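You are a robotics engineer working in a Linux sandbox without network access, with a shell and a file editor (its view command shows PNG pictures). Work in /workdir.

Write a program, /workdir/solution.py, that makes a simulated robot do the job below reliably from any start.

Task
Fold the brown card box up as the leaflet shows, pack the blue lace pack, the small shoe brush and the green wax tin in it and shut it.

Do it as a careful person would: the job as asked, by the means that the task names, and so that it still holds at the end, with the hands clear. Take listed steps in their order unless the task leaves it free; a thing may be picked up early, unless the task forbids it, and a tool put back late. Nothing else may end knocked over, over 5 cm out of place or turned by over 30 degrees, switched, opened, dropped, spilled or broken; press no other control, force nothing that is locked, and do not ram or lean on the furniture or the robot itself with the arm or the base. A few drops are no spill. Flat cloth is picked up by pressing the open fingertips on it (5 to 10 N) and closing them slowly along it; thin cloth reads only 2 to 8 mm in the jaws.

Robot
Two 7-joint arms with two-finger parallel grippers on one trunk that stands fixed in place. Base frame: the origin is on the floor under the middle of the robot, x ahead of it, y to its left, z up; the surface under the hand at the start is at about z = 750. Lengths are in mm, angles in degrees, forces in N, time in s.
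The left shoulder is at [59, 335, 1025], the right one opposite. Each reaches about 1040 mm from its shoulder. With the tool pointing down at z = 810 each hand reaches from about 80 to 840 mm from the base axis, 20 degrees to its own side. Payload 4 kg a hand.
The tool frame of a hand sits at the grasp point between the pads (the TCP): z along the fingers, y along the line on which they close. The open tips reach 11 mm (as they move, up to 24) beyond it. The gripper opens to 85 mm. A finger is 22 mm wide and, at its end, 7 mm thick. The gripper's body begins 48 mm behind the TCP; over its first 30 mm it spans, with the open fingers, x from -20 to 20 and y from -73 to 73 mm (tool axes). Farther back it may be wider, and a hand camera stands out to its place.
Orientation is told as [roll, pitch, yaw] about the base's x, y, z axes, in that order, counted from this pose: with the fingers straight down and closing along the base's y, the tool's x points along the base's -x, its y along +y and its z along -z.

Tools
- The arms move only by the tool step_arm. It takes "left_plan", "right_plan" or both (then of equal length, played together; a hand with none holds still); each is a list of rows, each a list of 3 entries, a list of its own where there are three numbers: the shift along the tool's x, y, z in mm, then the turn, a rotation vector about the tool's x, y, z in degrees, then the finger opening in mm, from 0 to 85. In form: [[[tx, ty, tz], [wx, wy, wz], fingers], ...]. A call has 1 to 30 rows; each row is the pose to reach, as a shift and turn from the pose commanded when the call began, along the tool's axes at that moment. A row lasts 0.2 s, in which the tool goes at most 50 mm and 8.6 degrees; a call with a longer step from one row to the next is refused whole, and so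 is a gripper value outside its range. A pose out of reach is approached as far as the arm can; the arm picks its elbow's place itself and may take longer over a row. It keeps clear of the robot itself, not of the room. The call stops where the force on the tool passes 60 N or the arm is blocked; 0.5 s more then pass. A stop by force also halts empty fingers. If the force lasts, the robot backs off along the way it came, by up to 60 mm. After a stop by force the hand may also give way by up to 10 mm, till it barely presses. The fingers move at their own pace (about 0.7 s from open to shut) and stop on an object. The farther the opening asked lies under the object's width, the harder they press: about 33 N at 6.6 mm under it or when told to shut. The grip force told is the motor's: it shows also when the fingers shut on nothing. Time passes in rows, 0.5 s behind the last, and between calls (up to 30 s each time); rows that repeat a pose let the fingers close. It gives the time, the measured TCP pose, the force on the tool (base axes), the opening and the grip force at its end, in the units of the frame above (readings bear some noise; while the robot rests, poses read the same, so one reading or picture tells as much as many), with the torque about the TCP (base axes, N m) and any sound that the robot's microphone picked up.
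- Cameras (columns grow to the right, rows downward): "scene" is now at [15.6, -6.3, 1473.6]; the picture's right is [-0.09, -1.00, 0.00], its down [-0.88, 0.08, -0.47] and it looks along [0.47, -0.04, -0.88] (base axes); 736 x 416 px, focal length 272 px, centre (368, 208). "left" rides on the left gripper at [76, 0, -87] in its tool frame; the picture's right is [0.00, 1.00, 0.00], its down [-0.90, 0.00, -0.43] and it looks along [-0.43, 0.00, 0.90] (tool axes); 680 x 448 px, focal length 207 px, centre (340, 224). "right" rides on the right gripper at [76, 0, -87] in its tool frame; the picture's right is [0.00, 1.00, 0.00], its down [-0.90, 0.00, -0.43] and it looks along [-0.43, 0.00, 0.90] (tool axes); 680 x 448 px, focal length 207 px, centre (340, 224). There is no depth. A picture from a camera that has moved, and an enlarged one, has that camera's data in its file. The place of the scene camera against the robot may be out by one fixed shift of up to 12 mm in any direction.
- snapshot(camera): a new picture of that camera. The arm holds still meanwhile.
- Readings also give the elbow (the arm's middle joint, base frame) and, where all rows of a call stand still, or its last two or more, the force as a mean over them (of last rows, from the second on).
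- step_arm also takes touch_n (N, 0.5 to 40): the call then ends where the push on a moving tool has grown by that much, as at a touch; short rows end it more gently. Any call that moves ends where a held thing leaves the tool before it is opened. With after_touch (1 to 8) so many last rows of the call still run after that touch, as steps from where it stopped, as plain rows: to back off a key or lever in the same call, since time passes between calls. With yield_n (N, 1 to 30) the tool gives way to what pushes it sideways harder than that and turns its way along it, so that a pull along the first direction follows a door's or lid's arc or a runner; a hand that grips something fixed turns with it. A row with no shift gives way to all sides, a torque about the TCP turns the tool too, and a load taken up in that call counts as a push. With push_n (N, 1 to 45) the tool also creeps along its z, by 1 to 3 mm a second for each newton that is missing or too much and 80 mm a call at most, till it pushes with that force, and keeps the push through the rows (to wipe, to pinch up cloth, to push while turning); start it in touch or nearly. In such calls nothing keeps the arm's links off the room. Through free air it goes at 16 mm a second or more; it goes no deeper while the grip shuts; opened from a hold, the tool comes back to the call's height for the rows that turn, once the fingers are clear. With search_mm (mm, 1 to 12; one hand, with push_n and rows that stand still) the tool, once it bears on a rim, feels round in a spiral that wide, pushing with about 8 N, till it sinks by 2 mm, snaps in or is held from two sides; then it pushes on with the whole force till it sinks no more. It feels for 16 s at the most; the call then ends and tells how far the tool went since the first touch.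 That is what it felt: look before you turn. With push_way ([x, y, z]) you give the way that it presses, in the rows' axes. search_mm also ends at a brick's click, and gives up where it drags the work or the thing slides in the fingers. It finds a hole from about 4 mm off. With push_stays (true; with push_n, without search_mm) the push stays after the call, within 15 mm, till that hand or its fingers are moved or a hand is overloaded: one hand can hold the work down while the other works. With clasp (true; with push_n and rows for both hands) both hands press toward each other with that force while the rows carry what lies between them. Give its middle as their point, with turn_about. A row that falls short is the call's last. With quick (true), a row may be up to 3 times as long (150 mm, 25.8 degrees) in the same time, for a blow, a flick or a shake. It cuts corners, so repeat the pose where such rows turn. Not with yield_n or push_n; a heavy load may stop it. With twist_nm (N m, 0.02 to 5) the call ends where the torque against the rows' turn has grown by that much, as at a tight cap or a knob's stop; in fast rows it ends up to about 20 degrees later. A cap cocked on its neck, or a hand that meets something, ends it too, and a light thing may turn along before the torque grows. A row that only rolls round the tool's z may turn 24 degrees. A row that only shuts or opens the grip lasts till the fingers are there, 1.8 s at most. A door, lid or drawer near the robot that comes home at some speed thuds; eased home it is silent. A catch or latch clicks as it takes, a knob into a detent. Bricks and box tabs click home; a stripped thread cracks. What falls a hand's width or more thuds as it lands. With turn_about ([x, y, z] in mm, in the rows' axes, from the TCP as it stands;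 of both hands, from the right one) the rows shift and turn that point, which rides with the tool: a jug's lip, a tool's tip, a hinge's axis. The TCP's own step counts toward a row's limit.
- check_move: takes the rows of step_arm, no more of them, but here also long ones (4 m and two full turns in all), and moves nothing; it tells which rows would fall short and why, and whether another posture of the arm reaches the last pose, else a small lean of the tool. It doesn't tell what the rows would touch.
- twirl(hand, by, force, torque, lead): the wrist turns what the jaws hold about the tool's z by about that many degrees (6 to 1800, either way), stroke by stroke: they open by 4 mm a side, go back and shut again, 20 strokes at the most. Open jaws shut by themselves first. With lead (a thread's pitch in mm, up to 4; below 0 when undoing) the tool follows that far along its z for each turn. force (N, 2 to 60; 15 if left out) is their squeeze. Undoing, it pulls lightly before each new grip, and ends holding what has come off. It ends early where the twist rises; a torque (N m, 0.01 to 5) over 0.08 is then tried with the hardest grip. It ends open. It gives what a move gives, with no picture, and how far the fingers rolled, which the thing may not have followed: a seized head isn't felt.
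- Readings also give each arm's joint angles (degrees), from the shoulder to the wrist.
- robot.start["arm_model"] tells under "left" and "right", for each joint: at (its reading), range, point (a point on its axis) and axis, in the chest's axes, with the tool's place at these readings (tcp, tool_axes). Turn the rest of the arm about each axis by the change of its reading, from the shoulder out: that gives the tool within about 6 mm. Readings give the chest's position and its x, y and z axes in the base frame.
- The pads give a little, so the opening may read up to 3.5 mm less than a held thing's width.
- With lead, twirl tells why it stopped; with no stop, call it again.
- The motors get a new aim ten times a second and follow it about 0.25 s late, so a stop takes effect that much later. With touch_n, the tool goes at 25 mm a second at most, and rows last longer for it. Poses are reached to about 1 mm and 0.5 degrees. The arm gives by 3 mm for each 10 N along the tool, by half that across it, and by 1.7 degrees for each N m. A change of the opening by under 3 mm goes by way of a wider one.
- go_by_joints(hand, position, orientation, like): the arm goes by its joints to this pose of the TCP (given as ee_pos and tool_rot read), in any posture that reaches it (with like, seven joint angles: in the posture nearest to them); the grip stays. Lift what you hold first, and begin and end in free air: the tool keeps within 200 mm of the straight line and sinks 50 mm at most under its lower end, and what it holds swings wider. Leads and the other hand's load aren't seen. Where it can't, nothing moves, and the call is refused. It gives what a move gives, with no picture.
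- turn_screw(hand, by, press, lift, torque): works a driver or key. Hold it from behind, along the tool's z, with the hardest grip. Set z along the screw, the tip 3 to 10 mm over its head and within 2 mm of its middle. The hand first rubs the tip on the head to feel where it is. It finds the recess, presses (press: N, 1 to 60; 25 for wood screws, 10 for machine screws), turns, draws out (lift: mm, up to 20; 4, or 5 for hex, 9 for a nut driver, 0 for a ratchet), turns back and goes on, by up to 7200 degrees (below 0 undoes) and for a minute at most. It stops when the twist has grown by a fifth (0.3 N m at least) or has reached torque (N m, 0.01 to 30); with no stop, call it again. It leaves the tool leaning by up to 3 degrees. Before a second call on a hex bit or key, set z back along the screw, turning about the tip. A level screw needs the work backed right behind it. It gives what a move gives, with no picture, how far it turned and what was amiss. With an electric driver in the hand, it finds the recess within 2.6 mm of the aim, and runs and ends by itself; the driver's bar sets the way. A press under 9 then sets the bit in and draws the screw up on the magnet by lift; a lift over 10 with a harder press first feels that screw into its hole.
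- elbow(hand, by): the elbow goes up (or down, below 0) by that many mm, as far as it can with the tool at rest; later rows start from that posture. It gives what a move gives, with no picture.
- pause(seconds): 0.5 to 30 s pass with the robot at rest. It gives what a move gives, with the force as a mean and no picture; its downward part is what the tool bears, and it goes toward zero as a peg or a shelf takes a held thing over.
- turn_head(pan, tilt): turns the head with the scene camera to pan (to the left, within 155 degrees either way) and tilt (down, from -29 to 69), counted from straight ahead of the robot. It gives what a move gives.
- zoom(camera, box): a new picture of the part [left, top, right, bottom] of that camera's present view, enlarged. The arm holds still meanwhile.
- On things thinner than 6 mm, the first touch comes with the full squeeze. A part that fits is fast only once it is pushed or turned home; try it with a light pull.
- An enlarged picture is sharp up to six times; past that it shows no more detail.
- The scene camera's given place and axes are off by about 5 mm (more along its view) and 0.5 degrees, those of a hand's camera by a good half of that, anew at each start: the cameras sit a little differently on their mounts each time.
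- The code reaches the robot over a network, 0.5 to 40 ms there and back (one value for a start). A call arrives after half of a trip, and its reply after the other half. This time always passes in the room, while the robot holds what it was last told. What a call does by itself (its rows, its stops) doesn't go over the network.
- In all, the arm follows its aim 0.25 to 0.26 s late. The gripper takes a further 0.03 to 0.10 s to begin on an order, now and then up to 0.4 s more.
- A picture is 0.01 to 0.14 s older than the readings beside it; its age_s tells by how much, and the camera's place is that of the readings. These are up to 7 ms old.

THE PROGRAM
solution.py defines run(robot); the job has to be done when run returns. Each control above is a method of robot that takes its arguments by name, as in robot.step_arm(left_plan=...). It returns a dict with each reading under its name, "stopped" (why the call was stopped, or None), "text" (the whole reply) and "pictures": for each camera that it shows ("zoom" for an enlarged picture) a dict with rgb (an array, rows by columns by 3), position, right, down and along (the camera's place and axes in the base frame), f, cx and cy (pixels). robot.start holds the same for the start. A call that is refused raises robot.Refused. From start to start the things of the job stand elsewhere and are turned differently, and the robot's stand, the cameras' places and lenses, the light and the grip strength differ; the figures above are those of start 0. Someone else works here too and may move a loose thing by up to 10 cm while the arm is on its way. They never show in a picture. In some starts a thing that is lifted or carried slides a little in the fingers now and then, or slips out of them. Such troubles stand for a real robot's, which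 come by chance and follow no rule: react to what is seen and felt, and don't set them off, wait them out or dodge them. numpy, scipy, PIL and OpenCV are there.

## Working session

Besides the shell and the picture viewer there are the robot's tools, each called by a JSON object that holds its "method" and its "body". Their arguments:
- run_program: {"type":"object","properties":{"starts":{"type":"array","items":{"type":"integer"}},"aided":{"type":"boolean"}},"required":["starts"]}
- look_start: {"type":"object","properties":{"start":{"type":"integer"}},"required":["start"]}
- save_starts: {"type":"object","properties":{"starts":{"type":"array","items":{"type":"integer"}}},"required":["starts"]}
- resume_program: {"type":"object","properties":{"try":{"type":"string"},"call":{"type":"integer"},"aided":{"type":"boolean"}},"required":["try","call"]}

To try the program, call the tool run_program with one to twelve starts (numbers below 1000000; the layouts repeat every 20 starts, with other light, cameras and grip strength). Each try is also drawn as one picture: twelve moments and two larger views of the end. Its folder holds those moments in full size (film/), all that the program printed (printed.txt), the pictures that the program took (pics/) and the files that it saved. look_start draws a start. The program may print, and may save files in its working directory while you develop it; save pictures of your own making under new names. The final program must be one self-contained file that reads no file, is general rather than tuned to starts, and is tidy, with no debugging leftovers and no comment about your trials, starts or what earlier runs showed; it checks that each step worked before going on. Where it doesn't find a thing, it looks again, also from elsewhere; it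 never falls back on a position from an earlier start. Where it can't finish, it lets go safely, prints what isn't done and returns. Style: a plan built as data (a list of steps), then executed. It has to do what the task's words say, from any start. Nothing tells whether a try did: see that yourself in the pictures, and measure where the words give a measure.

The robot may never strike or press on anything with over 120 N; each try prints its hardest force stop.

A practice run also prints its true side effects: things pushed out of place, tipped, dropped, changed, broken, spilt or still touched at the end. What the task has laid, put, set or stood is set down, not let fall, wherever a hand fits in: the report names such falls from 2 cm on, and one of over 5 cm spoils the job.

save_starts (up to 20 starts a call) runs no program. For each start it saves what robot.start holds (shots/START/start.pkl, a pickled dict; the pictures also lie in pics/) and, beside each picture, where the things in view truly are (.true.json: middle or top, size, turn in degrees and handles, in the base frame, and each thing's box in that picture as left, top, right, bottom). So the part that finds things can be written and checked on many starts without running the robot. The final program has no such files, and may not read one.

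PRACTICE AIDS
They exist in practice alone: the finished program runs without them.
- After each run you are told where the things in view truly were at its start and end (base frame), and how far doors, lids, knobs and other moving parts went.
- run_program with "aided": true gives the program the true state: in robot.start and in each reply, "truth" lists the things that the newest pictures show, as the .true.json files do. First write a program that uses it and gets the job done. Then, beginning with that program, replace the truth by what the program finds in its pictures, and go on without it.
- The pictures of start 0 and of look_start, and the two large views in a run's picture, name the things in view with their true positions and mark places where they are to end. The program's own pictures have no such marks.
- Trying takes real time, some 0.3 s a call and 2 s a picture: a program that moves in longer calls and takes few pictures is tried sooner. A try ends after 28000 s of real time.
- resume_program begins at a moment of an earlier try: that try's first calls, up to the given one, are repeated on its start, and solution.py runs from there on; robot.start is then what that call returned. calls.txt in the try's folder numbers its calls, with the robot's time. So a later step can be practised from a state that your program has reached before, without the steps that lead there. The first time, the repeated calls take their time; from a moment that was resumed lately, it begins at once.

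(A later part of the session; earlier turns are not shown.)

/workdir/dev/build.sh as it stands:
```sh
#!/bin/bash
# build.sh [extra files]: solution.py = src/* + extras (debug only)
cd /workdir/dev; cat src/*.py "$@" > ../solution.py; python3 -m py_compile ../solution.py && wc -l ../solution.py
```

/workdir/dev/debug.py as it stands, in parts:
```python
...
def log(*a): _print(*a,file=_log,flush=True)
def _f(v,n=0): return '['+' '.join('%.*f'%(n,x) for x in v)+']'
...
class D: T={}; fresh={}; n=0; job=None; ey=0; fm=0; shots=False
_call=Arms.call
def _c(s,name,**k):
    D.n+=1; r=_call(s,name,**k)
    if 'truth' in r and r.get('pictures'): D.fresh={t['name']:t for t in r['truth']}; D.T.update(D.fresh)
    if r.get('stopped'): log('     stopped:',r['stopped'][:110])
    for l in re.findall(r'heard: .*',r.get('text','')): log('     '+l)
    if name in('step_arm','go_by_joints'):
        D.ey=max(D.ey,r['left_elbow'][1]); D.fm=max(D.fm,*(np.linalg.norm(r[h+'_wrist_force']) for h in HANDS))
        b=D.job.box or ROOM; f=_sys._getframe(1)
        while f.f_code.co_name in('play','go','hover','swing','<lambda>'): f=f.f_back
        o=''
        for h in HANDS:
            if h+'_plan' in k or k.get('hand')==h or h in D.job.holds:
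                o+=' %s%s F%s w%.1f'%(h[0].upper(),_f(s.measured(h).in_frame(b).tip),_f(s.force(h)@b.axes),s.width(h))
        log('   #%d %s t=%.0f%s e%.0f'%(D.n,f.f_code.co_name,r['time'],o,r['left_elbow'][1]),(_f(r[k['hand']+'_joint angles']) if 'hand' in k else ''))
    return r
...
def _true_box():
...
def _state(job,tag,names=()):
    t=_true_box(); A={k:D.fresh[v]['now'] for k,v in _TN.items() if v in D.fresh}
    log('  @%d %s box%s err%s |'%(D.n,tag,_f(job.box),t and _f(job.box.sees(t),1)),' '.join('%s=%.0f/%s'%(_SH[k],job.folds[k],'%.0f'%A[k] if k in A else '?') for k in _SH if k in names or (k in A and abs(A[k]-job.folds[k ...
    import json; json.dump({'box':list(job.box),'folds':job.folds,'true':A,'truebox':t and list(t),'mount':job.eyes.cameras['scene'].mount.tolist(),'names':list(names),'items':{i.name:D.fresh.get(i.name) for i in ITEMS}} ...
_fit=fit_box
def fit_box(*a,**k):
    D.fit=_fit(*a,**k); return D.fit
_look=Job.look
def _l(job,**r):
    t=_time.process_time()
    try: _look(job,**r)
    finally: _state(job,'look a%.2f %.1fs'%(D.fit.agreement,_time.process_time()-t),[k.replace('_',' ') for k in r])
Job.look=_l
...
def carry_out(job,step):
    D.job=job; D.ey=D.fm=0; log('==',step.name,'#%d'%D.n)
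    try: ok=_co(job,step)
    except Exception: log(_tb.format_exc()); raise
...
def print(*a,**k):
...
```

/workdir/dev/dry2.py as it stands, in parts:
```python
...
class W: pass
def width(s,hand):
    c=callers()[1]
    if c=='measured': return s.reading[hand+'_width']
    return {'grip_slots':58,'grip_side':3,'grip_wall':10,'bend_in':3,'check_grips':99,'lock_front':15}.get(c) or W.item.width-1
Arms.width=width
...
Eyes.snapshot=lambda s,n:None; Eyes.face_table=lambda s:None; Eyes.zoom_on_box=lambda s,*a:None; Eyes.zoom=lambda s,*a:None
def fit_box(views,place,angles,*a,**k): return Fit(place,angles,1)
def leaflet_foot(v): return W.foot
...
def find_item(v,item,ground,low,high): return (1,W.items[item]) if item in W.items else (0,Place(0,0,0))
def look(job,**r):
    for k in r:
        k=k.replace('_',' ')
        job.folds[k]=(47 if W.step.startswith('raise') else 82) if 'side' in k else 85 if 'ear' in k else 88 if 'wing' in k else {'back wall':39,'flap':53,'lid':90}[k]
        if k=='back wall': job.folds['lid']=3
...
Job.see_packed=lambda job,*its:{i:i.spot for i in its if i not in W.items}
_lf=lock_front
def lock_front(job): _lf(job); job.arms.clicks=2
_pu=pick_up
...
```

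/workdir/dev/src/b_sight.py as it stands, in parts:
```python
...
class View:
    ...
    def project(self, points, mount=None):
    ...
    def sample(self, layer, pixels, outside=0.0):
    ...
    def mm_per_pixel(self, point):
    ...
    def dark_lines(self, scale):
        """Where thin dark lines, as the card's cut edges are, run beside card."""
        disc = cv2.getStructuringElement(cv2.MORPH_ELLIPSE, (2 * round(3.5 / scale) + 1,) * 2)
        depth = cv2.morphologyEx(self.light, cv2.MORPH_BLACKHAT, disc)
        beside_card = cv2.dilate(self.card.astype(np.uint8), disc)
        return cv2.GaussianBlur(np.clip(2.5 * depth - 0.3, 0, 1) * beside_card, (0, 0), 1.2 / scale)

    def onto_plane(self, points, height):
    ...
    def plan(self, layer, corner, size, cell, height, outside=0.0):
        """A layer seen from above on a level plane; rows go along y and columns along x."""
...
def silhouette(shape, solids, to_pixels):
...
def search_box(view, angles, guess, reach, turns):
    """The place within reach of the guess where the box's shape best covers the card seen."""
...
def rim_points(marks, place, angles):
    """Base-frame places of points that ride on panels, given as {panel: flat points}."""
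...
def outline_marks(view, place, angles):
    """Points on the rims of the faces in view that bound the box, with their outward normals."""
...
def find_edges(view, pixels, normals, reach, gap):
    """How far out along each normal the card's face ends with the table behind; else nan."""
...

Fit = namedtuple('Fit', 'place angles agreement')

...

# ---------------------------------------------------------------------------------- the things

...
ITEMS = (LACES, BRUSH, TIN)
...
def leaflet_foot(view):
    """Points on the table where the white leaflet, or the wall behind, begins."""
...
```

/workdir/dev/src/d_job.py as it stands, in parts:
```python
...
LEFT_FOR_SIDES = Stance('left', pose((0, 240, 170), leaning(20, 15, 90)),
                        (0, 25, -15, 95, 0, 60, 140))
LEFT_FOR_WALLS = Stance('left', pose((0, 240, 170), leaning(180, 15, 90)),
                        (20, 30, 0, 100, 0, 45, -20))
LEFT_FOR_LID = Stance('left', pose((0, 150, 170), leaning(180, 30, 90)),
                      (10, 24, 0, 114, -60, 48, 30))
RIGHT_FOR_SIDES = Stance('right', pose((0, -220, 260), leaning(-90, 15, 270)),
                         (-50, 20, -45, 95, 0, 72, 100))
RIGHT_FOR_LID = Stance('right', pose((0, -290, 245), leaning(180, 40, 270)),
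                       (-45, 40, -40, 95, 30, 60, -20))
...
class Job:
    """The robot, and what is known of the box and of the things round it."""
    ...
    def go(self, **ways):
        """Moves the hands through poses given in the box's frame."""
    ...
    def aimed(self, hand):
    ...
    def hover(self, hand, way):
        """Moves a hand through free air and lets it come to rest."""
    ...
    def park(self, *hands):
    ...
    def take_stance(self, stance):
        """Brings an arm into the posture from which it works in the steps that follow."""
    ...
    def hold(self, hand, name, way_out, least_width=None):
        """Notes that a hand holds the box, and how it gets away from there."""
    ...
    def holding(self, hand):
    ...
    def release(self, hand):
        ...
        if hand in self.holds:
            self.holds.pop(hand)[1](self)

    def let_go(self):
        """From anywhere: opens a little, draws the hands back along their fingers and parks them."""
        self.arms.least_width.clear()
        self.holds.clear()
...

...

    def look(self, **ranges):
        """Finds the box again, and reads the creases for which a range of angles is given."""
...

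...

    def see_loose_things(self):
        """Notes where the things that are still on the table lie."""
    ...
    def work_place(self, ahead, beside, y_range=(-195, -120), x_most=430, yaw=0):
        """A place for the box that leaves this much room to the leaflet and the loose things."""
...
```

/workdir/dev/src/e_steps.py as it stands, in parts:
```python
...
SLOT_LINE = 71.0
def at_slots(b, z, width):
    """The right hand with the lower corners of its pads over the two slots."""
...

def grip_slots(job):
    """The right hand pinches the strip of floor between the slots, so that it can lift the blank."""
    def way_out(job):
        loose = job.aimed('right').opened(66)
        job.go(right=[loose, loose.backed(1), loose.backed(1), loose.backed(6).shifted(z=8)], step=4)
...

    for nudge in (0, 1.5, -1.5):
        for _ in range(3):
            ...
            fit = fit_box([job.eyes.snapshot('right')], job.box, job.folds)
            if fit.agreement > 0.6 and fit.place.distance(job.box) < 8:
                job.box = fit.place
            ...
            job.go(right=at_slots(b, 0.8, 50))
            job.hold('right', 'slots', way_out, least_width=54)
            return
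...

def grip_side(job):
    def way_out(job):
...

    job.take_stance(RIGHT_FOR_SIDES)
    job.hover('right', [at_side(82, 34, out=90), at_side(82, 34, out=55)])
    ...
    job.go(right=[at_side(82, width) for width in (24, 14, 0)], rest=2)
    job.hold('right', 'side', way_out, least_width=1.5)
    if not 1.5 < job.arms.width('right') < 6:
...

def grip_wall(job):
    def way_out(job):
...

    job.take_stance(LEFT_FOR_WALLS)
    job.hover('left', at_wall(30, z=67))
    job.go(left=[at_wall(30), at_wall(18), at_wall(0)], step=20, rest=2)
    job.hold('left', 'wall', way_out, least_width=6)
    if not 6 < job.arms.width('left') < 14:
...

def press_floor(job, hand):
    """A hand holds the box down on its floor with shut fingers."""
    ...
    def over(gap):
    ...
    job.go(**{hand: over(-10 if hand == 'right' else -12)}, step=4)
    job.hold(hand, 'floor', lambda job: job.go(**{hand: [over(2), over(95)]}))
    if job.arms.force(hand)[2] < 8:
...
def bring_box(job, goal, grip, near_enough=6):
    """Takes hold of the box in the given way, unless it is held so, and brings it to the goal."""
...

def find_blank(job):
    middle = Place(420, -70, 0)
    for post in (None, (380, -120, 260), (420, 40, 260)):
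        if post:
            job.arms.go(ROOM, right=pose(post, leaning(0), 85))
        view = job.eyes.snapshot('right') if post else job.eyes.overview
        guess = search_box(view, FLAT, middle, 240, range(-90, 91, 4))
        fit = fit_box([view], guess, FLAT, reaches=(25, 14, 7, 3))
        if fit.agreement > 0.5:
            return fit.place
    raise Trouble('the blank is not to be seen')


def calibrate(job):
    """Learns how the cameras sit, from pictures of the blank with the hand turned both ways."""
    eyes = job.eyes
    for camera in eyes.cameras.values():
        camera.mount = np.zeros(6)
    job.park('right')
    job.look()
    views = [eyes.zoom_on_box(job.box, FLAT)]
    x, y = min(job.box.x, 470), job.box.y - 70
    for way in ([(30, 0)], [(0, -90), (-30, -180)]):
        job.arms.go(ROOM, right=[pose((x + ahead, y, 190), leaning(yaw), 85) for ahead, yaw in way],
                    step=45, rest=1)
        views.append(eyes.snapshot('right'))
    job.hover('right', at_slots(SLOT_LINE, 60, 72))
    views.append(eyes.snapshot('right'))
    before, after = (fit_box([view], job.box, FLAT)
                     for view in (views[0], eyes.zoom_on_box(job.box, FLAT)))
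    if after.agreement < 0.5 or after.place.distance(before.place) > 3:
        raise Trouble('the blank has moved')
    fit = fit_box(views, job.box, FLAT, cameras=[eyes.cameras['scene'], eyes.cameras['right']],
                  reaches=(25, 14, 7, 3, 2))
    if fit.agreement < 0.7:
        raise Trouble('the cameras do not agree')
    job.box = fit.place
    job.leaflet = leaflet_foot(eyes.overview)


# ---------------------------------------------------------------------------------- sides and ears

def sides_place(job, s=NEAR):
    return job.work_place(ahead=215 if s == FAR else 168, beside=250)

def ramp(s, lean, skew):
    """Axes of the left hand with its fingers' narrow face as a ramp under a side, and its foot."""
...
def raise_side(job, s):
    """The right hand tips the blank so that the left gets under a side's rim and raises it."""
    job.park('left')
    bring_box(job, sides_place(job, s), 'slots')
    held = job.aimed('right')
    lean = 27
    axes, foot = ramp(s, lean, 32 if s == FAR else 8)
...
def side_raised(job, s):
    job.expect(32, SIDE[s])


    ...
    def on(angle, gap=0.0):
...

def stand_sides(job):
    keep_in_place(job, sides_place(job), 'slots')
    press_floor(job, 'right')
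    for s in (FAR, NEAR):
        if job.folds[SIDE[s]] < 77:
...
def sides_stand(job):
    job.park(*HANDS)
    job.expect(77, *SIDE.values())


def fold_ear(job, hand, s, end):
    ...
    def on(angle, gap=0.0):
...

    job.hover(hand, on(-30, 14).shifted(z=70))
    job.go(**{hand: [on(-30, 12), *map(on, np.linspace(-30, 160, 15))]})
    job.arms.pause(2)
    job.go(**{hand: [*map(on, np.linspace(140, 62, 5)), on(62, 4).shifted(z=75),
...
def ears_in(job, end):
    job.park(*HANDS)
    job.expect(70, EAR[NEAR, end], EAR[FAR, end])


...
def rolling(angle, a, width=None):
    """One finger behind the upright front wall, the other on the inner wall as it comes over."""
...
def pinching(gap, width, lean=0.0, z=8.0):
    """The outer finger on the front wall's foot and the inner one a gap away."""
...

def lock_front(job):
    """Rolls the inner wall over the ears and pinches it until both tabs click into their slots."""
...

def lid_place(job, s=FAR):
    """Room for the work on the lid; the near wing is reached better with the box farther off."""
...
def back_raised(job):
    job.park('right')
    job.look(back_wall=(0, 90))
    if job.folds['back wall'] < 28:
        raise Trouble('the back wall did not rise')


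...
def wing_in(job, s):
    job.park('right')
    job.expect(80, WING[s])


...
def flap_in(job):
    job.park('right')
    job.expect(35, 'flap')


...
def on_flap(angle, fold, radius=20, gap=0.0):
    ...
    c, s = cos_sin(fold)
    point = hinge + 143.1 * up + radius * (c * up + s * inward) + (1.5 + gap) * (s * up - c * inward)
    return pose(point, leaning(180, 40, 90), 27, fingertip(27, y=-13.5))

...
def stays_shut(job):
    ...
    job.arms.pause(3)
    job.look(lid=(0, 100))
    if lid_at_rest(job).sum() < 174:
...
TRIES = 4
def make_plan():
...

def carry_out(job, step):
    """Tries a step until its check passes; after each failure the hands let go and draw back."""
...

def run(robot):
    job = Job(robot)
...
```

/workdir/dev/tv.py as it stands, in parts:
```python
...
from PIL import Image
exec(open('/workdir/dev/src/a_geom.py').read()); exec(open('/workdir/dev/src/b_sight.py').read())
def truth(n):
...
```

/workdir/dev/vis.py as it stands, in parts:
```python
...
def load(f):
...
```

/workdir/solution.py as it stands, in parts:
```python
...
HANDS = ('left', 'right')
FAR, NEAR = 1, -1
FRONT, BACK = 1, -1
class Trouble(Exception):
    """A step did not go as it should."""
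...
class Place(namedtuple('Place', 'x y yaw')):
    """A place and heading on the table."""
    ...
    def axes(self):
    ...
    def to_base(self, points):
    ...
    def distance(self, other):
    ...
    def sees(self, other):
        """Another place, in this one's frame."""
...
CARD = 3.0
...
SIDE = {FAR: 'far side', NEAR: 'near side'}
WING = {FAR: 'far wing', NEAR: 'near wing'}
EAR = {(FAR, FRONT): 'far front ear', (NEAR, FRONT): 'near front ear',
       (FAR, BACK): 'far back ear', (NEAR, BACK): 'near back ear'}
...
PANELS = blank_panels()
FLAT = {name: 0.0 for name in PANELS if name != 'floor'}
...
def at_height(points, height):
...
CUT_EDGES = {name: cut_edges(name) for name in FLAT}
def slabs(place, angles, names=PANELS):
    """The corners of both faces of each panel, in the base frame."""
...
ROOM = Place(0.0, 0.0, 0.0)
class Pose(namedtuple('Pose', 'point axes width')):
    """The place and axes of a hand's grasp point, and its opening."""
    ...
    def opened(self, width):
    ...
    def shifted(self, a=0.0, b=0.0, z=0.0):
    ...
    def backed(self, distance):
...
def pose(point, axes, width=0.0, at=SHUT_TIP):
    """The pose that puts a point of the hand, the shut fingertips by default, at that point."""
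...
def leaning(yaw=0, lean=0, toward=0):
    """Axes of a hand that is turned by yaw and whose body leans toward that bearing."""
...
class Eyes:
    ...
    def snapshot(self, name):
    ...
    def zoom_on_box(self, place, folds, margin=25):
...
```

```bash
cd /workdir; python3 - <<'E'
import pickle,numpy as np
for n in range(20):
    s=pickle.load(open(f'shots/{n}/start.pkl','rb'))
    print(n,*[np.round(s[k]).astype(int).tolist() for k in ('left_ee_pos','left_joint angles','right_ee_pos','right_joint angles')],s['left_tool_rot'])
E
for s in 120 121 122 130 133 139; do grep -E "#[12] " runs/033_start$s/log.txt | cut -c1-130; done; grep -n "wall" dev/mock.py
```

```text
0 [471, 270, 1002] [-10, 19, -24, 94, 8, 69, 164] [509, -189, 1013] [-13, 32, -50, 81, 25, 78, 142] [0.0, 0.0, 0.0]
1 [486, 244, 1046] [-16, 22, -40, 84, 14, 79, 155] [522, -150, 999] [-2, 33, -41, 78, 22, 76, 142] [0.0, 0.0, 0.0]
2 [510, 366, 1005] [22, 24, 40, 88, -16, 73, -160] [532, -111, 1025] [10, 32, -26, 70, 14, 81, 145] [0.0, 0.0, 0.0]
3 [419, 190, 1068] [1, 12, -25, 90, 5, 79, 153] [444, -122, 1059] [2, 22, -38, 82, 14, 81, 139] [0.0, 0.0, 0.0]
4 [419, 190, 1076] [-10, 14, -40, 88, 9, 81, 149] [448, -102, 1091] [13, 21, -26, 74, 9, 86, 142] [0.0, 0.0, 0.0]
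5 [486, 244, 990] [-20, 27, -47, 91, 21, 71, 149] [515, -174, 1002] [-8, 32, -45, 81, 23, 76, 142] [0.0, 0.0, 0.1]
6 [474, 265, 1089] [-24, 21, -48, 80, 15, 86, 157] [516, -170, 1012] [-6, 31, -43, 79, 21, 78, 143] [0.0, 0.0, 0.0]
7 [485, 246, 1072] [-20, 23, -47, 80, 17, 84, 153] [525, -140, 1035] [0, 32, -40, 72, 20, 82, 142] [0.0, 0.0, 0.0]
8 [471, 272, 1057] [-16, 18, -32, 86, 10, 79, 163] [515, -173, 1018] [-8, 32, -46, 79, 23, 79, 142] [0.0, 0.0, 0.0]
9 [481, 252, 1073] [-5, 18, -21, 82, 6, 82, 164] [414, -199, 1082] [-30, 22, -72, 88, 21, 85, 138] [0.0, 0.0, 0.0]
10 [438, 321, 1086] [-51, 26, -79, 87, 25, 88, 152] [376, -5, 1032] [44, 21, -3, 83, 1, 76, 133] [0.0, 0.0, 0.0]
11 [517, 355, 1024] [23, 24, 39, 85, -15, 77, -162] [447, -110, 1068] [11, 21, -28, 79, 10, 82, 142] [0.0, 0.0, 0.0]
12 [446, 310, 1080] [45, 13, 54, 90, -11, 82, -170] [447, -107, 1087] [12, 21, -26, 76, 9, 86, 142] [0.0, 0.0, 0.0]
13 [477, 260, 1001] [-11, 20, -28, 93, 10, 69, 161] [488, -240, 1014] [-26, 30, -60, 88, 27, 77, 143] [0.0, 0.0, 0.0]
14 [524, 345, 1040] [31, 27, 52, 82, -21, 82, -158] [451, -89, 1054] [15, 23, -25, 78, 10, 81, 140] [0.0, 0.0, 0.0]
15 [482, 251, 1076] [-7, 18, -25, 81, 8, 83, 162] [444, -118, 1068] [7, 21, -32, 80, 11, 82, 141] [0.0, 0.0, 0.0]
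16 [478, 259, 1060] [-24, 23, -50, 84, 17, 81, 154] [532, -110, 994] [9, 34, -28, 73, 16, 76, 143] [0.0, 0.0, 0.0]
17 [489, 238, 1036] [-4, 20, -24, 85, 8, 76, 160] [513, -180, 1022] [-10, 31, -47, 79, 23, 79, 143] [0.0, 0.0, 0.1]
18 [446, 311, 1072] [49, 15, 60, 91, -13, 81, -168] [524, -143, 1026] [-1, 32, -40, 73, 20, 81, 142] [0.0, -0.1, 0.0]
19 [416, 433, 1092] [6, 8, 26, 90, -4, 83, -159] [376, 2, 987] [44, 23, -3, 88, 1, 69, 133] [0.0, 0.0, 0.0]
   #1 survey t=3 R[420 -381 190] F[1 0 0] w84.9 e220 [-55 22 -51 105 8 62 92]
   #2 survey t=20 L[400 350 250] F[-0 -1 -1] w85.3 e344 [-12 7 -9 104 1 70 162]
   #1 survey t=3 R[420 -380 190] F[0 0 -0] w85.2 e202 [-56 23 -52 105 8 62 92]
   #2 survey t=20 L[400 350 250] F[0 -0 0] w85.1 e343 [-12 7 -9 104 1 70 162]
   #1 survey t=4 R[420 -380 189] F[0 0 0] w85.4 e397 [-55 22 -51 106 8 61 92]
   #2 survey t=6 L[399 350 250] F[1 0 0] w85.2 e348 [-14 7 -12 104 2 70 162]
   #1 survey t=5 R[420 -380 190] F[0 0 -0] w85.3 e315 [-55 22 -51 105 8 62 92]
   #2 survey t=22 L[400 349 251] F[-0 -0 1] w85.0 e346 [-14 7 -12 104 1 70 162]
   #1 survey t=3 R[420 -381 190] F[-0 0 -1] w85.2 e382 [-55 22 -51 105 8 62 92]
   #2 survey t=6 L[400 350 250] F[-0 -0 -0] w85.4 e347 [-15 7 -13 104 2 70 162]
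   #1 survey t=5 R[420 -381 190] F[-0 -0 1] w85.2 e343 [-55 22 -51 105 8 62 92]
   #2 survey t=21 L[400 351 250] F[-1 -1 0] w85.4 e350 [-14 7 -11 104 2 70 162]
70:        W=s.worst; lim={'hh':12,'arm':25,'mast':20,'tab':4,'Lj':3,'Rj':3,'Lw':0,'Rw':0,'Lreach':-1,'Rreach':-1,'leaf':10,'wall':0}
81:        s.note('wall',min(480-C['left'][:,1].max(),480-55-s.arm['left'].P[3:6,1].max()))
```

```bash
cd /workdir/dev; cp -r src src_033; python3 - <<'E'
import re
def sub(f,a,b,n=1):
    s=open(f).read(); assert s.count(a)>=1,(f,a[:60]); assert n!=1 or s.count(a)==1,(f,a[:60],s.count(a)); open(f,'w').write(s.replace(a,b))
def between(f,a,b,new):
    s=open(f).read(); i=s.index(a); j=s.index(b,i); open(f,'w').write(s[:i]+new+s[j:])
B='src/b_sight.py'; Dj='src/d_job.py'; E='src/e_steps.py'
between(B,"Fit = namedtuple('Fit'","# ---------------------------------------------------------------------------------- the things",'''def agreement(view, place, angles):
    """Near 1 if there is card just inside the box's outline and table just outside, else less."""
    shape = silhouette(view.shape, slabs(place, angles), view.project)
    margin = max(1.5, 3 / view.mm_per_pixel(place.to_base((0, 0, 0))))
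    fitting = misfitting = 0.0
    for side, expected, other in ((shape, view.card, view.table),
                                  (1 - shape, view.table, view.card)):
        depth = cv2.distanceTransform(side, cv2.DIST_L2, 3)
        band = (depth > margin) & (depth <= 2 * margin + 1)
        fitting += expected[band].sum() / max(band.sum(), 1)
        misfitting += other[band].sum() / max(band.sum(), 1)
    return (fitting - misfitting) / max(fitting + misfitting, 0.9)


Fit = namedtuple('Fit', 'agreement place angles')


def fit_box(views, place, angles, free=(), cameras=(), reaches=(14, 7, 3, 2)):
    """Draws the box's outline onto the edges seen.

    Besides the place, the angles of the free panels and the mounts of the given cameras are
    adjusted.
    """
    start = np.concatenate([place, [angles[name] for name in free],
                            np.zeros(len(views) + 6 * len(cameras))])
    slack = np.concatenate([(30, 30, 10), np.full(len(free), 6.0), np.full(len(views), 0.3),
                            *[camera.slack for camera in cameras]])
    cuts = np.cumsum([3, len(free), len(views)])

    def unpack(values):
        spot, folds, blooms, mounts = np.split(values, cuts)
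        return (Place(*spot), {**angles, **dict(zip(free, folds))}, blooms,
                dict(zip(cameras, mounts.reshape(-1, 6))))

    def misfit(values, sightings):
        spot, folds, blooms, mounts = unpack(values)
        parts = [((view.project(rim_points(marks, spot, folds), mounts.get(view.camera)) - edges)
                  * normals).sum(1) + bloom
                 for view, bloom, (marks, normals, edges) in zip(views, blooms, sightings)]
        return np.concatenate(parts + [(values - start) / slack])

    values = np.concatenate([start[:cuts[-1]], *[camera.mount for camera in cameras]])
    for reach in reaches:
        spot, folds, _, _ = unpack(values)
        sightings = []
        for view in views:
            scale = view.mm_per_pixel(spot.to_base((0, 0, 0)))
            marks, normals = outline_marks(view, spot, folds)
            pixels = view.project(rim_points(marks, spot, folds))
            offsets = find_edges(view, pixels, normals, max(2, round(reach / scale)),
                                 2 + CARD / scale)
            hit = np.isfinite(offsets)
            keep = np.split(hit, np.cumsum([len(points) for points in marks.values()]))
            sightings.append(({name: marks[name][k] for name, k in zip(marks, keep)},
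                              normals[hit], (pixels + offsets[:, None] * normals)[hit]))
        values = least_squares(misfit, values, args=(sightings,), loss='cauchy', max_nfev=8,
                               f_scale=max(0.7, reach / 4), x_scale=slack).x
        for camera, mount in unpack(values)[3].items():
            camera.mount = mount
    spot, folds, _, _ = unpack(values)
    return Fit(min(agreement(view, spot, folds) for view in views), spot, folds)


def read_fold(view, place, angles, name, candidates, unknown=()):
    """The angle of a crease that best explains both the card and the dark cut edges seen."""
    scale = view.mm_per_pixel(place.to_base((0, 0, 0)))
    evidence = view.card.astype(np.float32) - view.table
    known = [part for part in PANELS if part not in unknown]
    moving = [name]
    for part in known:
        if PANELS[part].parent in moving:
            moving.append(part)
    marks = {part: at_height(CUT_EDGES[part], CARD / 2) for part in moving}
    cuts = view.dark_lines(scale)
    scores = []
    for angle in candidates:
        trial = {**angles, name: angle}
        shape = silhouette(view.shape, slabs(place, trial, known), view.project)
        on_cuts = view.sample(cuts, view.project(rim_points(marks, place, trial)))
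        scores.append(evidence[shape > 0].sum() * scale ** 2 + 30 * on_cuts.sum())
    return float(candidates[int(np.argmax(scores))])


def read_box(view, place, angles, ranges):
    """Fits the box from a guess of its place, and reads creases within their ranges of angles."""
    free = ('back wall', 'lid') if angles['back wall'] > 10 else ()
    for _ in range(2):
        for k, (name, (low, high)) in enumerate(ranges.items()):
            angles = {**angles, name: read_fold(view, place, angles, name,
                                                range(low, high + 1, 2), list(ranges)[k + 1:])}
        fit = fit_box([view], place, angles, free)
        place, angles = fit.place, fit.angles
    return fit


''')
sub(B,"""        return cv2.GaussianBlur(np.clip(2.5 * depth - 0.3, 0, 1) * beside_card, (0, 0), 1.2 / scale)
""","""        lines = np.clip(2.5 * depth - 0.3, 0, 1) * beside_card
        return cv2.GaussianBlur(lines, (0, 0), 1.2 / scale)
""")
between(Dj,"    def look(self, **ranges):","    def see_loose_things",'''    def look(self, ranges=None):
        """Finds the box again, and reads the creases for which a range of angles is given."""
        def fit_from(place):
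            view = self.eyes.zoom_on_box(place, self.folds)
            return read_box(view, place, self.folds, ranges or {})

        fit = fit_from(self.box)
        if fit.agreement < 0.85:
            view = self.eyes.zoom_on_box(self.box, self.folds, margin=140)
            found = search_box(view, fit.angles, self.box, 140, range(-45, 46, 3))
            fit = max(fit, fit_from(found), key=lambda fit: fit.agreement)
        if fit.agreement < 0.6:
            raise Trouble('the box is not to be seen')
        self.box, self.folds = fit.place, fit.angles

    def expect(self, least, *names):
        """Complains of any of these creases that stands at less than that angle."""
        for name in names:
            if self.folds[name] < least:
                raise Trouble(f'the {name} stands at only {self.folds[name]:.0f} degrees')

''')
sub(Dj,"self.holds.pop(hand)[1](self)","self.holds.pop(hand)[1](self, hand)")
sub(Dj,'"""From anywhere: opens a little, draws the hands back along their fingers and parks them."""','"""From anywhere: the hands open a little, draw back along their fingers and park."""')
sub(Dj,"(20, 30, 0, 100, 0, 45, -20))","(32, 24, 15, 103, -15, 52, -8))")

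between(E,"def grip_slots(job):","    for nudge in",'''def leave_slots(job, hand):
    loose = job.aimed(hand).opened(66)
    job.go(**{hand: [loose, loose.backed(1), loose.backed(1), loose.backed(6).shifted(z=8)]},
           step=4)
    job.go(**{hand: loose.backed(20).shifted(z=40)})


def grip_slots(job):
    """The right hand pinches the strip of floor between the slots, to lift the blank by it."""
''')
sub(E,"if fit.agreement > 0.6 and fit.place.distance(job.box) < 8:","if fit.agreement > 0.75 and fit.place.distance(job.box) < 8:")
sub(E,"job.hold('right', 'slots', way_out, least_width=54)","job.hold('right', 'slots', leave_slots, least_width=54)")
sub(E,"        way_out(job)\n","        leave_slots(job, 'right')\n")
between(E,"def grip_side(job):","    job.take_stance(RIGHT_FOR_SIDES)",'''def leave_side(job, hand):
    held = job.aimed(hand)
    job.go(**{hand: [held.opened(10), held.opened(20), held.opened(20).backed(80)]})


def grip_side(job):
''')
sub(E,"'side', way_out,","'side', leave_side,")
between(E,"def grip_wall(job):","    job.take_stance(LEFT_FOR_WALLS)",'''def leave_wall(job, hand):
    loose = job.aimed(hand).opened(28)
    job.go(**{hand: [loose, loose, loose.backed(75)]}, step=25)


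def grip_wall(job):
''')
sub(E,"'wall', way_out,","'wall', leave_wall,")
sub(E,"def press_floor(job, hand):",'''def leave_floor(job, hand):
    job.go(**{hand: [job.aimed(hand).shifted(z=z) for z in (13, 105)]})


def press_floor(job, hand):''')
sub(E,"lambda job: job.go(**{hand: [over(2), over(95)]}))","leave_floor)")
between(E,"def find_blank(job):","# ---------------------------------------------------------------------------------- sides and ears",'''def find_blank(job):
    """Searches the table for the flat blank, with the scene camera and then with a hand's."""
    for post in (None, (380, -120, 260), (420, 40, 260)):
        if post:
            job.arms.go(ROOM, right=pose(post, leaning(0), 85))
        view = job.eyes.snapshot('right' if post else 'scene')
        guess = search_box(view, FLAT, Place(420, -70, 0), 240, range(-90, 91, 4))
        if not post:
            view = job.eyes.zoom_on_box(guess, FLAT, margin=40)
        fit = fit_box([view], guess, FLAT, cameras=[view.camera], reaches=(25, 14, 7, 3))
        if fit.agreement > 0.7:
            return fit.place
    raise Trouble('the blank is not to be seen')


def calibrate(job):
    """Learns how the cameras sit, from pictures of the blank with the hand turned both ways."""
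    eyes = job.eyes
    job.park('right')
    job.box = find_blank(job)
    job.park('right')
    views = [eyes.zoom_on_box(job.box, FLAT)]
    x, y = min(job.box.x, 470), job.box.y - 70
    for way in ([(30, 0)], [(0, -90), (-30, -180)]):
        job.arms.go(ROOM, right=[pose((x + ahead, y, 190), leaning(yaw), 85) for ahead, yaw in way],
                    step=45, rest=1)
        views.append(eyes.snapshot('right'))
    job.hover('right', at_slots(SLOT_LINE, 60, 72))
    views.append(eyes.snapshot('right'))
    before, after = (fit_box([view], job.box, FLAT)
                     for view in (views[0], eyes.zoom_on_box(job.box, FLAT)))
    if after.agreement < 0.6 or after.place.distance(before.place) > 3:
        raise Trouble('the blank has moved')
    fit = fit_box(views, job.box, FLAT, cameras=[eyes.cameras['scene'], eyes.cameras['right']],
                  reaches=(25, 14, 7, 3, 2))
    if fit.agreement < 0.75:
        raise Trouble('the cameras do not agree')
    job.box = fit.place
    job.leaflet = leaflet_foot(eyes.overview)


''')
between(E,"def sides_place(job","def ramp(",'''def sides_place(job, raising=None):
    """Room for the work on the sides, or for the hand that gets under one of them."""
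    return job.work_place(ahead={FAR: 215, NEAR: 168, None: 180}[raising], beside=250)


''')
sub(E,"""    job.expect(32, SIDE[s])
""","""    job.park('left')
    job.look({SIDE[s]: (-4, 60)})
    job.expect(20, SIDE[s])
""")
sub(E,"""def stand_sides(job):
""","""def stand_sides(job):
    if job.holding('right') == 'slots':
        bring_box(job, sides_place(job), 'slots')
""")
sub(E,"""    job.expect(77, *SIDE.values())
""","""    job.look({**dict.fromkeys(SIDE.values(), (40, 110)), **dict.fromkeys(EAR.values(), (-56, 10))})
    job.expect(77, *SIDE.values())
""")
sub(E,"""    job.hover(hand, on(-30, 14).shifted(z=70))
    job.go(**{hand: [on(-30, 12), *map(on, np.linspace(-30, 160, 15))]})
""","""    start = min(-20, job.folds[EAR[s, end]] - 2)
    job.hover(hand, on(start, 14).shifted(z=70))
    job.go(**{hand: [on(start, 12), *map(on, np.linspace(start, 160, 15))]})
""")
sub(E,"""    job.expect(70, EAR[NEAR, end], EAR[FAR, end])
""","""    job.look({EAR[s, end]: (-56, 120) for s in (NEAR, FAR)})
    job.expect(70, EAR[NEAR, end], EAR[FAR, end])
""")
between(E,"def lock_front(job):","def lid_place(",'''def roll_front(job):
    """Rolls the inner wall over the ears and down to the floor."""
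    job.go(left=[rolling(0, 30, width=20)] + [rolling(angle, 20) for angle in (10, 20, 30)])
    job.go(left=[rolling(angle, 10) for angle in range(40, 91, 10)])
    job.go(left=[rolling(angle, 0) for angle in (100, 110, 120, 130, 140, 146, 152)])


def pinch_front(job):
    """Pinches the inner wall upright; rocking the hand frees its tabs from the floor."""
    arms = job.arms
    for gap in (26, 22, 18, 14, 10):
        job.go(left=pinching(max(gap, arms.width('left') - 5), gap - 5), rest=1)
    for _ in range(3):
        if arms.width('left') < 10.5:
            break
        for lean in (4, 8, 12, 0):
            job.go(left=pinching(arms.width('left'), 0, lean), rest=1)
    job.go(left=pinching(10, 26), rest=2)
    job.go(left=pinching(10, 26, z=75), step=20)


def press_tabs(job):
    """Presses on the wall's top until both tabs have clicked into their slots."""
    for a in (0, 40, -40):
        if job.arms.clicks >= 2:
            return
        above = pose((a, 71.5, 66), leaning(180))
        job.go(left=above, rest=3)
        job.go(left=above.shifted(z=-27), step=4, rest=2)
        job.go(left=above, step=15)


def build_front(job):
    job.take_stance(LEFT_FOR_WALLS)
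    job.park(*HANDS)
    job.look()
    bring_box(job, sides_place(job), 'side', near_enough=25)
    for stage in (raise_front, roll_front, pinch_front, press_tabs):
        stage(job)


def front_locked(job):
    job.park(*HANDS)
    if job.arms.clicks < 2:
        job.look({'front wall': (0, 100), 'wall top': (0, 90), 'inner wall': (0, 110)})
        raise Trouble('the tabs did not click')
    job.folds.update({'front wall': 90, 'wall top': 81, 'inner wall': 99,
                      **dict.fromkeys([*SIDE.values(), EAR[FAR, FRONT], EAR[NEAR, FRONT]], 90)})
    job.look()


''')
sub(E,"""    job.look(back_wall=(0, 90))
    if job.folds['back wall'] < 28:
        raise Trouble('the back wall did not rise')
""","""    job.look({'back wall': (0, 90)})
    job.expect(25, 'back wall')
""")
sub(E,"""    job.expect(80, WING[s])
""","""    job.look({WING[s]: (-30, 130)})
    job.expect(80, WING[s])
""")
sub(E,"""    job.expect(35, 'flap')
""","""    job.look({'flap': (-30, 120)})
    job.expect(35, 'flap')
""")
sub(E,"job.look(lid=(0, 100))","job.look({'lid': (0, 100)})")
sub(E,"""    point = hinge + 143.1 * up + radius * (c * up + s * inward) + (1.5 + gap) * (s * up - c * inward)
""","""    point = (hinge + 143.1 * up + radius * (c * up + s * inward)
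             + (1.5 + gap) * (s * up - c * inward))
""")
between(E,"def carry_out(job, step):","def run(robot):",'''def attempt(job, step, action):
    """Tells whether the action went well; if not, the hands let go and draw back."""
    try:
        action(job, *step.arguments)
        return True
    except Trouble as trouble:
        print(f'Trying to {step.name}: {trouble}.')
    try:
        job.let_go()
    except Trouble as trouble:
        print(f'Drawing the hands back: {trouble}.')
    return False


def carry_out(job, step):
    """Tries a step until it has worked, which its check decides if it has one."""
    for _ in range(TRIES):
        done = attempt(job, step, step.act)
        if attempt(job, step, step.check) if step.check else done:
            return True
    return False


''')
E
python3 - <<'E'
s=open('/workdir/dev/debug.py').read()
s=s.replace("""def _l(job,**r):
    t=_time.process_time()
    try: _look(job,**r)
    finally: _state(job,'look a%.2f %.1fs'%(D.fit.agreement,_time.process_time()-t),[k.replace('_',' ') for k in r])""","""def _l(job,r=None):
    t=_time.process_time()
    try: _look(job,r)
    finally: _state(job,'look a%.2f %.1fs'%(D.fit.agreement,_time.process_time()-t),r or {})""")
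s=s.replace("'names':list(names)","'names':dict(names)")
s=s.replace("""    D.fit=_fit(*a,**k); return D.fit
""","""    D.fit=_fit(*a,**k); c=_sys._getframe(1).f_code.co_name
    if c!='read_box': log('     fit',c,'a%.2f'%D.fit.agreement,_f(D.fit.place,1),_true_box() and _f(D.fit.place.sees(_true_box()),1),*[_f(m.mount,1) for m in k.get('cameras',())])
    return D.fit
""")
s=s.replace("""    D.n+=1; r=_call(s,name,**k)
""","""    D.n+=1; t0=s.reading['time']; r=_call(s,name,**k)
    if name=='go_by_joints' and r['time']-t0>9: log('     slow swing:',r['text'][:200].replace('\\n',' '))
""")
s=s.replace("""    D.job=job; D.ey=D.fm=0; log('==',step.name,'#%d'%D.n)
""","""    D.job=job; D.ey=D.fm=0; log('==',step.name,'#%d'%D.n); _dump(job,step)
""")
s+='''
_ST={'LEFT_FOR_SIDES':LEFT_FOR_SIDES,'LEFT_FOR_WALLS':LEFT_FOR_WALLS,'LEFT_FOR_LID':LEFT_FOR_LID,'RIGHT_FOR_SIDES':RIGHT_FOR_SIDES,'RIGHT_FOR_LID':RIGHT_FOR_LID}
def _dump(job,step):
    import json
    if not job.box: return
    json.dump({'step':step.name,'n':D.n,'box':list(job.box),'folds':job.folds,'loose':{i.name:list(p) for i,p in job.loose.items()},'leaflet':job.leaflet.tolist(),
      'stances':{h:[k for k,v in _ST.items() if v is st][0] for h,st in job.stances.items()},'holds':{h:[v[0],v[1].__name__] for h,v in job.holds.items()},
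      'least':job.arms.least_width,'clicks':job.arms.clicks,'aim':{h:[p.point.tolist(),p.axes.tolist(),float(p.width)] for h,p in job.arms.aim.items()},
      'cams':{k:[c.mount.tolist(),c.green and [float(x) for x in c.green]] for k,c in job.eyes.cameras.items()}},open('state_%03d.json'%D.n,'w'))
def restore(robot,S):
    job=Job(robot); D.job=job; D.n=S['n']; job.box=Place(*S['box']); job.folds=S['folds']; job.loose={i:Place(*S['loose'][i.name]) for i in ITEMS if i.name in S['loose']}
    job.leaflet=np.array(S['leaflet']); job.stances={h:_ST[k] for h,k in S['stances'].items()}; job.holds={h:(v[0],globals()[v[1]]) for h,v in S['holds'].items()}
    job.arms.least_width=S['least']; job.arms.clicks=S['clicks']; job.arms.aim={h:Pose(np.array(p[0]),np.array(p[1]),p[2]) for h,p in S['aim'].items()}
    for k,(m,g) in S['cams'].items(): job.eyes.cameras[k].mount=np.array(m); job.eyes.cameras[k].green=g and tuple(g)
    job.eyes.overview=job.eyes.snapshot('scene'); return job
def go_on(robot,S,count=99):
    job=restore(robot,S); plan=make_plan(); k=[p.name for p in plan].index(S['step'])
    for step in plan[k:k+count]:
        if not carry_out(job,step): break
    return job
'''
open('/workdir/dev/debug.py','w').write(s)
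s=open('/workdir/dev/dry2.py').read()
s=s.replace("Fit(place,angles,1)","Fit(1,place,angles)").replace("def look(job,**r):\n    for k in r:\n        k=k.replace('_',' ')\n","def look(job,r=None):\n    for k in r or ():\n").replace("85 if 'ear' in k","(-38 if 'near' in k else -12) if 'ear' in k and W.step.startswith('stand') else 85 if 'ear' in k")
s=s.replace("_lf=lock_front\ndef lock_front(job): _lf(job); job.arms.clicks=2","_lf=press_tabs\ndef press_tabs(job): _lf(job); job.arms.clicks=2").replace("'lock_front':15","'pinch_front':15")
open('/workdir/dev/dry2.py','w').write(s)
E
cat > resume.sh <<'E'
#!/bin/bash
# resume.sh RUNDIR CALL [count] [extra.py]: solution.py that goes on from that step start
cd /workdir/dev; f=$(printf "../runs/%s/state_%03d.json" $1 $2)
{ echo "import json as _j; STATE=_j.loads('''$(cat $f)''')"; echo "def run(robot): go_on(robot,STATE,${3:-99})"; } > /tmp/_res.py; ./build.sh debug.py /tmp/_res.py $4
E
cat > sum.sh <<'E'
#!/bin/bash
# sum.sh NNN : troubles and outcome of each start of a batch
cd /workdir/runs; for d in $1_start*; do echo "--- $d $(grep -c '^== ok' $d/log.txt) ok, $(grep -E '^== (ok|FAIL)' $d/log.txt | tail -1 | cut -c1-60) elbow $(grep -oE 'elbow [0-9]+' $d/log.txt | cut -d' ' -f2 | sort -n | tail -1) force $(grep -oE 'force [0-9]+' $d/log.txt | cut -d' ' -f2 | sort -n | tail -1)"; grep -E "!!|Traceback|Error|stopped|heard" $d/log.txt | grep -vE "changed by as much|click, click|is folded" | cut -c1-130 | uniq -c; done
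E
chmod +x *.sh
./build.sh debug.py; python3 dry2.py 2 10 11 12 14 19 0 2>&1 | tail; python3 dry2.py -v 10 | grep -A1 roll
```

```text
1807 ../solution.py
2 foot 688 t=428 raise near side:mast=-8 | pack blue lace pack:box=0 | pack green wax tin:box=4
10 foot 575 t=431 find blank and things:wall=-50 | stand sides upright:wall=-12 | fold front ears in:wall=-34 | fold back ears in:wall=-37 | pack blue lace pack:box=0 | pack small shoe brush:wall=-0 | pack green wax tin:wall=-38,box=4 | shut lid:wall=-46
11 foot 574 t=430 raise near side:mast=20 | pack blue lace pack:box=0 | pack green wax tin:box=4
12 foot 745 t=426 raise near side:mast=9 | fold near wing in:arm=23 | pack blue lace pack:box=0 | pack green wax tin:box=4
14 foot 620 t=429 raise near side:mast=12 | fold near wing in:arm=24 | pack blue lace pack:box=0 | pack green wax tin:box=4
19 foot 568 t=435 find blank and things:wall=-26 | raise far side:Lj=1 | raise near side:mast=13 | pack blue lace pack:box=0 | pack green wax tin:box=4
0 foot 648 t=426 pack blue lace pack:box=0 | pack green wax tin:box=4
roll the front wall over int t=213  395 -120 Lj=27 hh=13 box=15 
raise the back wall          t=235  470  -70 box=19 
```

{"method": "run_program", "body": {"starts": [140,141,142,143,144,145,146,147,148,149,150,151], "aided": true}}

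```text
start 140: the program ran to its end; ended at 479 s after 248 calls; force stops 0; side effects: none; picture: runs/035_start140/film.png
truly, at the start (base frame, mm): brown card box middle [478.0, -141.0, 751.0], turned 169.0 degrees; blue lace pack middle [572.0, 273.0, 759.0], turned 110.0 degrees; brown card box inside top [478.0, -143.0, 753.0], turned 169.0 degrees; small shoe brush middle [479.0, 139.0, 760.0], turned -42.0 degrees; green wax tin middle [315.0, 201.0, 760.0], turned 30.0 degrees; brown card box left side middle [587.0, -161.0, 751.0], turned to 0.0 degrees (shut 90.0, open 0.0); brown card box front wall middle [497.0, -42.0, 751.0], turned to -0.0 degrees (shut 90.0, open 0.0); brown card box back wall middle [460.0, -240.0, 751.0], turned to -0.0 degrees (shut 90.0, open 0.0); brown card box left front ear middle [606.0, -61.0, 751.0], turned to -0.0 degrees (shut 90.0, open 0.0); brown card box left back ear middle [568.0, -260.0, 751.0], turned to 0.0 degrees (shut 90.0, open 0.0); brown card box wall top middle [502.0, -15.0, 751.0], turned to -0.0 degrees (shut 90.0, open 0.0); brown card box right side middle [370.0, -120.0, 751.0], turned to 0.0 degrees (shut 90.0, open 0.0); brown card box inner wall middle [507.0, 12.0, 751.0], turned to 0.0 degrees (shut 90.0, open 0.0); brown card box right front ear middle [389.0, -20.0, 751.0], turned to -0.0 degrees (shut 90.0, open 0.0); brown card box right back ear middle [351.0, -219.0, 751.0], turned to 0.0 degrees (shut 90.0, open 0.0); leaflet middle [776.0, -51.0, 883.0], turned -100.0 degrees
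truly, at the end (base frame, mm): brown card box middle [441.0, -145.0, 751.0], turned 179.0 degrees; blue lace pack middle [572.0, 273.0, 759.0], turned 110.0 degrees; brown card box inside top [441.0, -146.0, 753.0], turned 179.0 degrees; small shoe brush middle [518.0, 160.0, 764.0], turned -60.0 degrees; green wax tin middle [315.0, 201.0, 760.0], turned 30.0 degrees; brown card box inner wall middle [442.0, -48.0, 803.0], turned to 56.7 degrees (shut 90.0, open 0.0); brown card box wall top middle [442.0, -30.0, 785.0], turned to 47.0 degrees (shut 90.0, open 0.0); brown card box front wall middle [442.0, -49.0, 766.0], turned to 38.1 degrees (shut 90.0, open 0.0); brown card box left front ear middle [501.0, -70.0, 777.0], turned to 85.2 degrees (shut 90.0, open 0.0); brown card box right front ear middle [385.0, -69.0, 775.0], turned to 87.3 degrees (shut 90.0, open 0.0); brown card box lid middle [438.0, -341.0, 751.0], turned to -0.0 degrees (shut 90.0, open 0.0); brown card box lid flap middle [436.0, -432.0, 751.0], turned to 0.0 degrees (shut 90.0, open 0.0); brown card box right lid wing middle [337.0, -342.0, 752.0], turned to 0.4 degrees (shut 90.0, open 0.0); brown card box left lid wing middle [538.0, -345.0, 752.0], turned to 0.5 degrees (shut 90.0, open 0.0); brown card box left back ear middle [501.0, -220.0, 777.0], turned to 86.4 degrees (shut 90.0, open 0.0); brown card box right back ear middle [380.0, -219.0, 775.0], turned to 85.9 degrees (shut 90.0, open 0.0)
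truly, parts that move: brown card box left side turns from 90 (shut) to 0 (open) degrees: 0 at the start, 0 to 146.6 on the way, 86.1 at the end; brown card box front wall turns from 90 (shut) to 0 (open) degrees: -0 at the start, -0 to 90.7 on the way, 38.1 at the end; brown card box back wall turns from 90 (shut) to 0 (open) degrees: -0 at the start, -0.9 to 1.4 on the way, 0 at the end; brown card box left front ear turns from 90 (shut) to 0 (open) degrees: -0 at the start, -27.9 to 153.1 on the way, 85.2 at the end; brown card box left back ear turns from 90 (shut) to 0 (open) degrees: 0 at the start, -27.9 to 155.9 on the way, 86.4 at the end; brown card box wall top turns from 90 (shut) to 0 (open) degrees: -0 at the start, -0 to 96.6 on the way, 47 at the end; brown card box right side turns from 90 (shut) to 0 (open) degrees: 0 at the start, 0 to 155.3 on the way, 90.8 at the end; brown card box inner wall turns from 90 (shut) to 0 (open) degrees: 0 at the start, 0 to 110.6 on the way, 56.7 at the end
Trying to roll the front wall over into its slots: the tabs did not click.
Trying to roll the front wall over into its slots: the tabs did not click.
Trying to roll the front wall over into its slots: the tabs did not click.
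Trying to roll the front wall over into its slots: the tabs did not click.
Not done: roll the front wall over into its slots; raise the back wall; fold the near wing in; fold the far wing in; fold the flap in; pack the blue lace pack; pack the small shoe brush; pack the green wax tin; shut the lid.

start 141: the program ran to its end; ended at 478 s after 257 calls; force stops 0; side effects: none; picture: runs/035_start141/film.png
truly, at the start (base frame, mm): brown card box middle [466.0, -100.0, 751.0], turned 150.0 degrees; blue lace pack middle [318.0, 229.0, 759.0], turned -52.0 degrees; brown card box inside top [466.0, -101.0, 753.0], turned 150.0 degrees; small shoe brush middle [498.0, 230.0, 760.0], turned 121.0 degrees; green wax tin middle [478.0, 127.0, 760.0], turned 99.0 degrees; brown card box left back ear middle [513.0, -242.0, 751.0], turned to 0.0 degrees (shut 90.0, open 0.0); brown card box left side middle [563.0, -155.0, 751.0], turned to 0.0 degrees (shut 90.0, open 0.0); brown card box back wall middle [417.0, -187.0, 751.0], turned to -0.0 degrees (shut 90.0, open 0.0); brown card box left lid wing middle [455.0, -323.0, 751.0], turned to 0.0 degrees (shut 90.0, open 0.0); brown card box lid middle [369.0, -270.0, 751.0], turned to 0.0 degrees (shut 90.0, open 0.0); brown card box left front ear middle [613.0, -66.0, 751.0], turned to -0.0 degrees (shut 90.0, open 0.0); brown card box front wall middle [516.0, -12.0, 751.0], turned to -0.0 degrees (shut 90.0, open 0.0); brown card box right back ear middle [321.0, -132.0, 751.0], turned to 0.0 degrees (shut 90.0, open 0.0); leaflet middle [739.0, -49.0, 883.0], turned -88.0 degrees; brown card box right side middle [370.0, -45.0, 751.0], turned to -0.0 degrees (shut 90.0, open 0.0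); brown card box wall top middle [530.0, 11.0, 751.0], turned to -0.0 degrees (shut 90.0, open 0.0)
truly, at the end (base frame, mm): brown card box middle [433.0, -66.0, 751.0], turned 180.0 degrees; blue lace pack middle [409.0, -44.0, 762.0], turned 0.0 degrees; brown card box inside top [433.0, -68.0, 753.0], turned 180.0 degrees; small shoe brush middle [407.0, -100.0, 763.0], turned 179.0 degrees; green wax tin middle [480.0, -66.0, 763.0], turned 99.0 degrees; brown card box wall top middle [433.0, 7.0, 800.0], turned to 87.9 degrees (shut 90.0, open 0.0); brown card box front wall middle [433.0, 11.0, 776.0], turned to 89.4 degrees (shut 90.0, open 0.0); brown card box lid flap middle [433.0, -1.0, 781.0], turned to 87.3 degrees (shut 90.0, open 0.0); brown card box inner wall middle [433.0, 4.0, 776.0], turned to 91.2 degrees (shut 90.0, open 0.0); brown card box lid middle [433.0, -73.0, 800.0], turned to 92.2 degrees (shut 90.0, open 0.0); brown card box left lid wing middle [515.0, -70.0, 782.0], turned to 89.8 degrees (shut 90.0, open 0.0); brown card box left side middle [520.0, -66.0, 776.0], turned to 89.2 degrees (shut 90.0, open 0.0); brown card box right lid wing middle [351.0, -70.0, 782.0], turned to 89.6 degrees (shut 90.0, open 0.0); brown card box right side middle [346.0, -66.0, 776.0], turned to 89.8 degrees (shut 90.0, open 0.0); brown card box back wall middle [433.0, -144.0, 776.0], turned to 87.3 degrees (shut 90.0, open 0.0); brown card box left back ear middle [493.0, -140.0, 776.0], turned to 89.4 degrees (shut 90.0, open 0.0)
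truly, parts that move: brown card box left back ear turns from 90 (shut) to 0 (open) degrees: 0 at the start, -30 to 156.4 on the way, 89.4 at the end; brown card box left side turns from 90 (shut) to 0 (open) degrees: 0 at the start, 0 to 147.3 on the way, 89.2 at the end; brown card box back wall turns from 90 (shut) to 0 (open) degrees: -0 at the start, -1 to 90.5 on the way, 87.3 at the end; brown card box left lid wing turns from 90 (shut) to 0 (open) degrees: 0 at the start, 0 to 160 on the way, 89.8 at the end; brown card box lid turns from 90 (shut) to 0 (open) degrees: 0 at the start, -0.4 to 92.2 on the way, 92.2 at the end; brown card box left front ear turns from 90 (shut) to 0 (open) degrees: -0 at the start, -30 to 152 on the way, 89.6 at the end; brown card box front wall turns from 90 (shut) to 0 (open) degrees: -0 at the start, -0 to 90.7 on the way, 89.4 at the end; brown card box right back ear turns from 90 (shut) to 0 (open) degrees: 0 at the start, -54.3 to 155 on the way, 89.4 at the end
The box is folded, packed and shut.

start 142: the program ran to its end; ended at 477 s after 260 calls; force stops 0; side effects: none; picture: runs/035_start142/film.png
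truly, at the start (base frame, mm): brown card box middle [470.0, -48.0, 751.0], turned -178.0 degrees; blue lace pack middle [302.0, 95.0, 759.0], turned 40.0 degrees; brown card box inside top [470.0, -49.0, 753.0], turned -178.0 degrees; small shoe brush middle [445.0, 271.0, 760.0], turned -145.0 degrees; green wax tin middle [633.0, 155.0, 760.0], turned 45.0 degrees; brown card box inner wall middle [463.0, 107.0, 751.0], turned to 0.0 degrees (shut 90.0, open 0.0); brown card box back wall middle [473.0, -148.0, 751.0], turned to -0.0 degrees (shut 90.0, open 0.0); brown card box right side middle [359.0, -52.0, 751.0], turned to 0.0 degrees (shut 90.0, open 0.0); brown card box right back ear middle [363.0, -152.0, 751.0], turned to 0.0 degrees (shut 90.0, open 0.0); brown card box wall top middle [464.0, 80.0, 751.0], turned to -0.0 degrees (shut 90.0, open 0.0); brown card box left side middle [580.0, -43.0, 751.0], turned to 0.0 degrees (shut 90.0, open 0.0); brown card box front wall middle [466.0, 53.0, 751.0], turned to -0.0 degrees (shut 90.0, open 0.0); brown card box left back ear middle [584.0, -144.0, 751.0], turned to 0.0 degrees (shut 90.0, open 0.0); brown card box lid middle [477.0, -244.0, 751.0], turned to 0.0 degrees (shut 90.0, open 0.0); brown card box left front ear middle [576.0, 59.0, 751.0], turned to -0.0 degrees (shut 90.0, open 0.0); brown card box right lid wing middle [377.0, -251.0, 751.0], turned to 0.0 degrees (shut 90.0, open 0.0)
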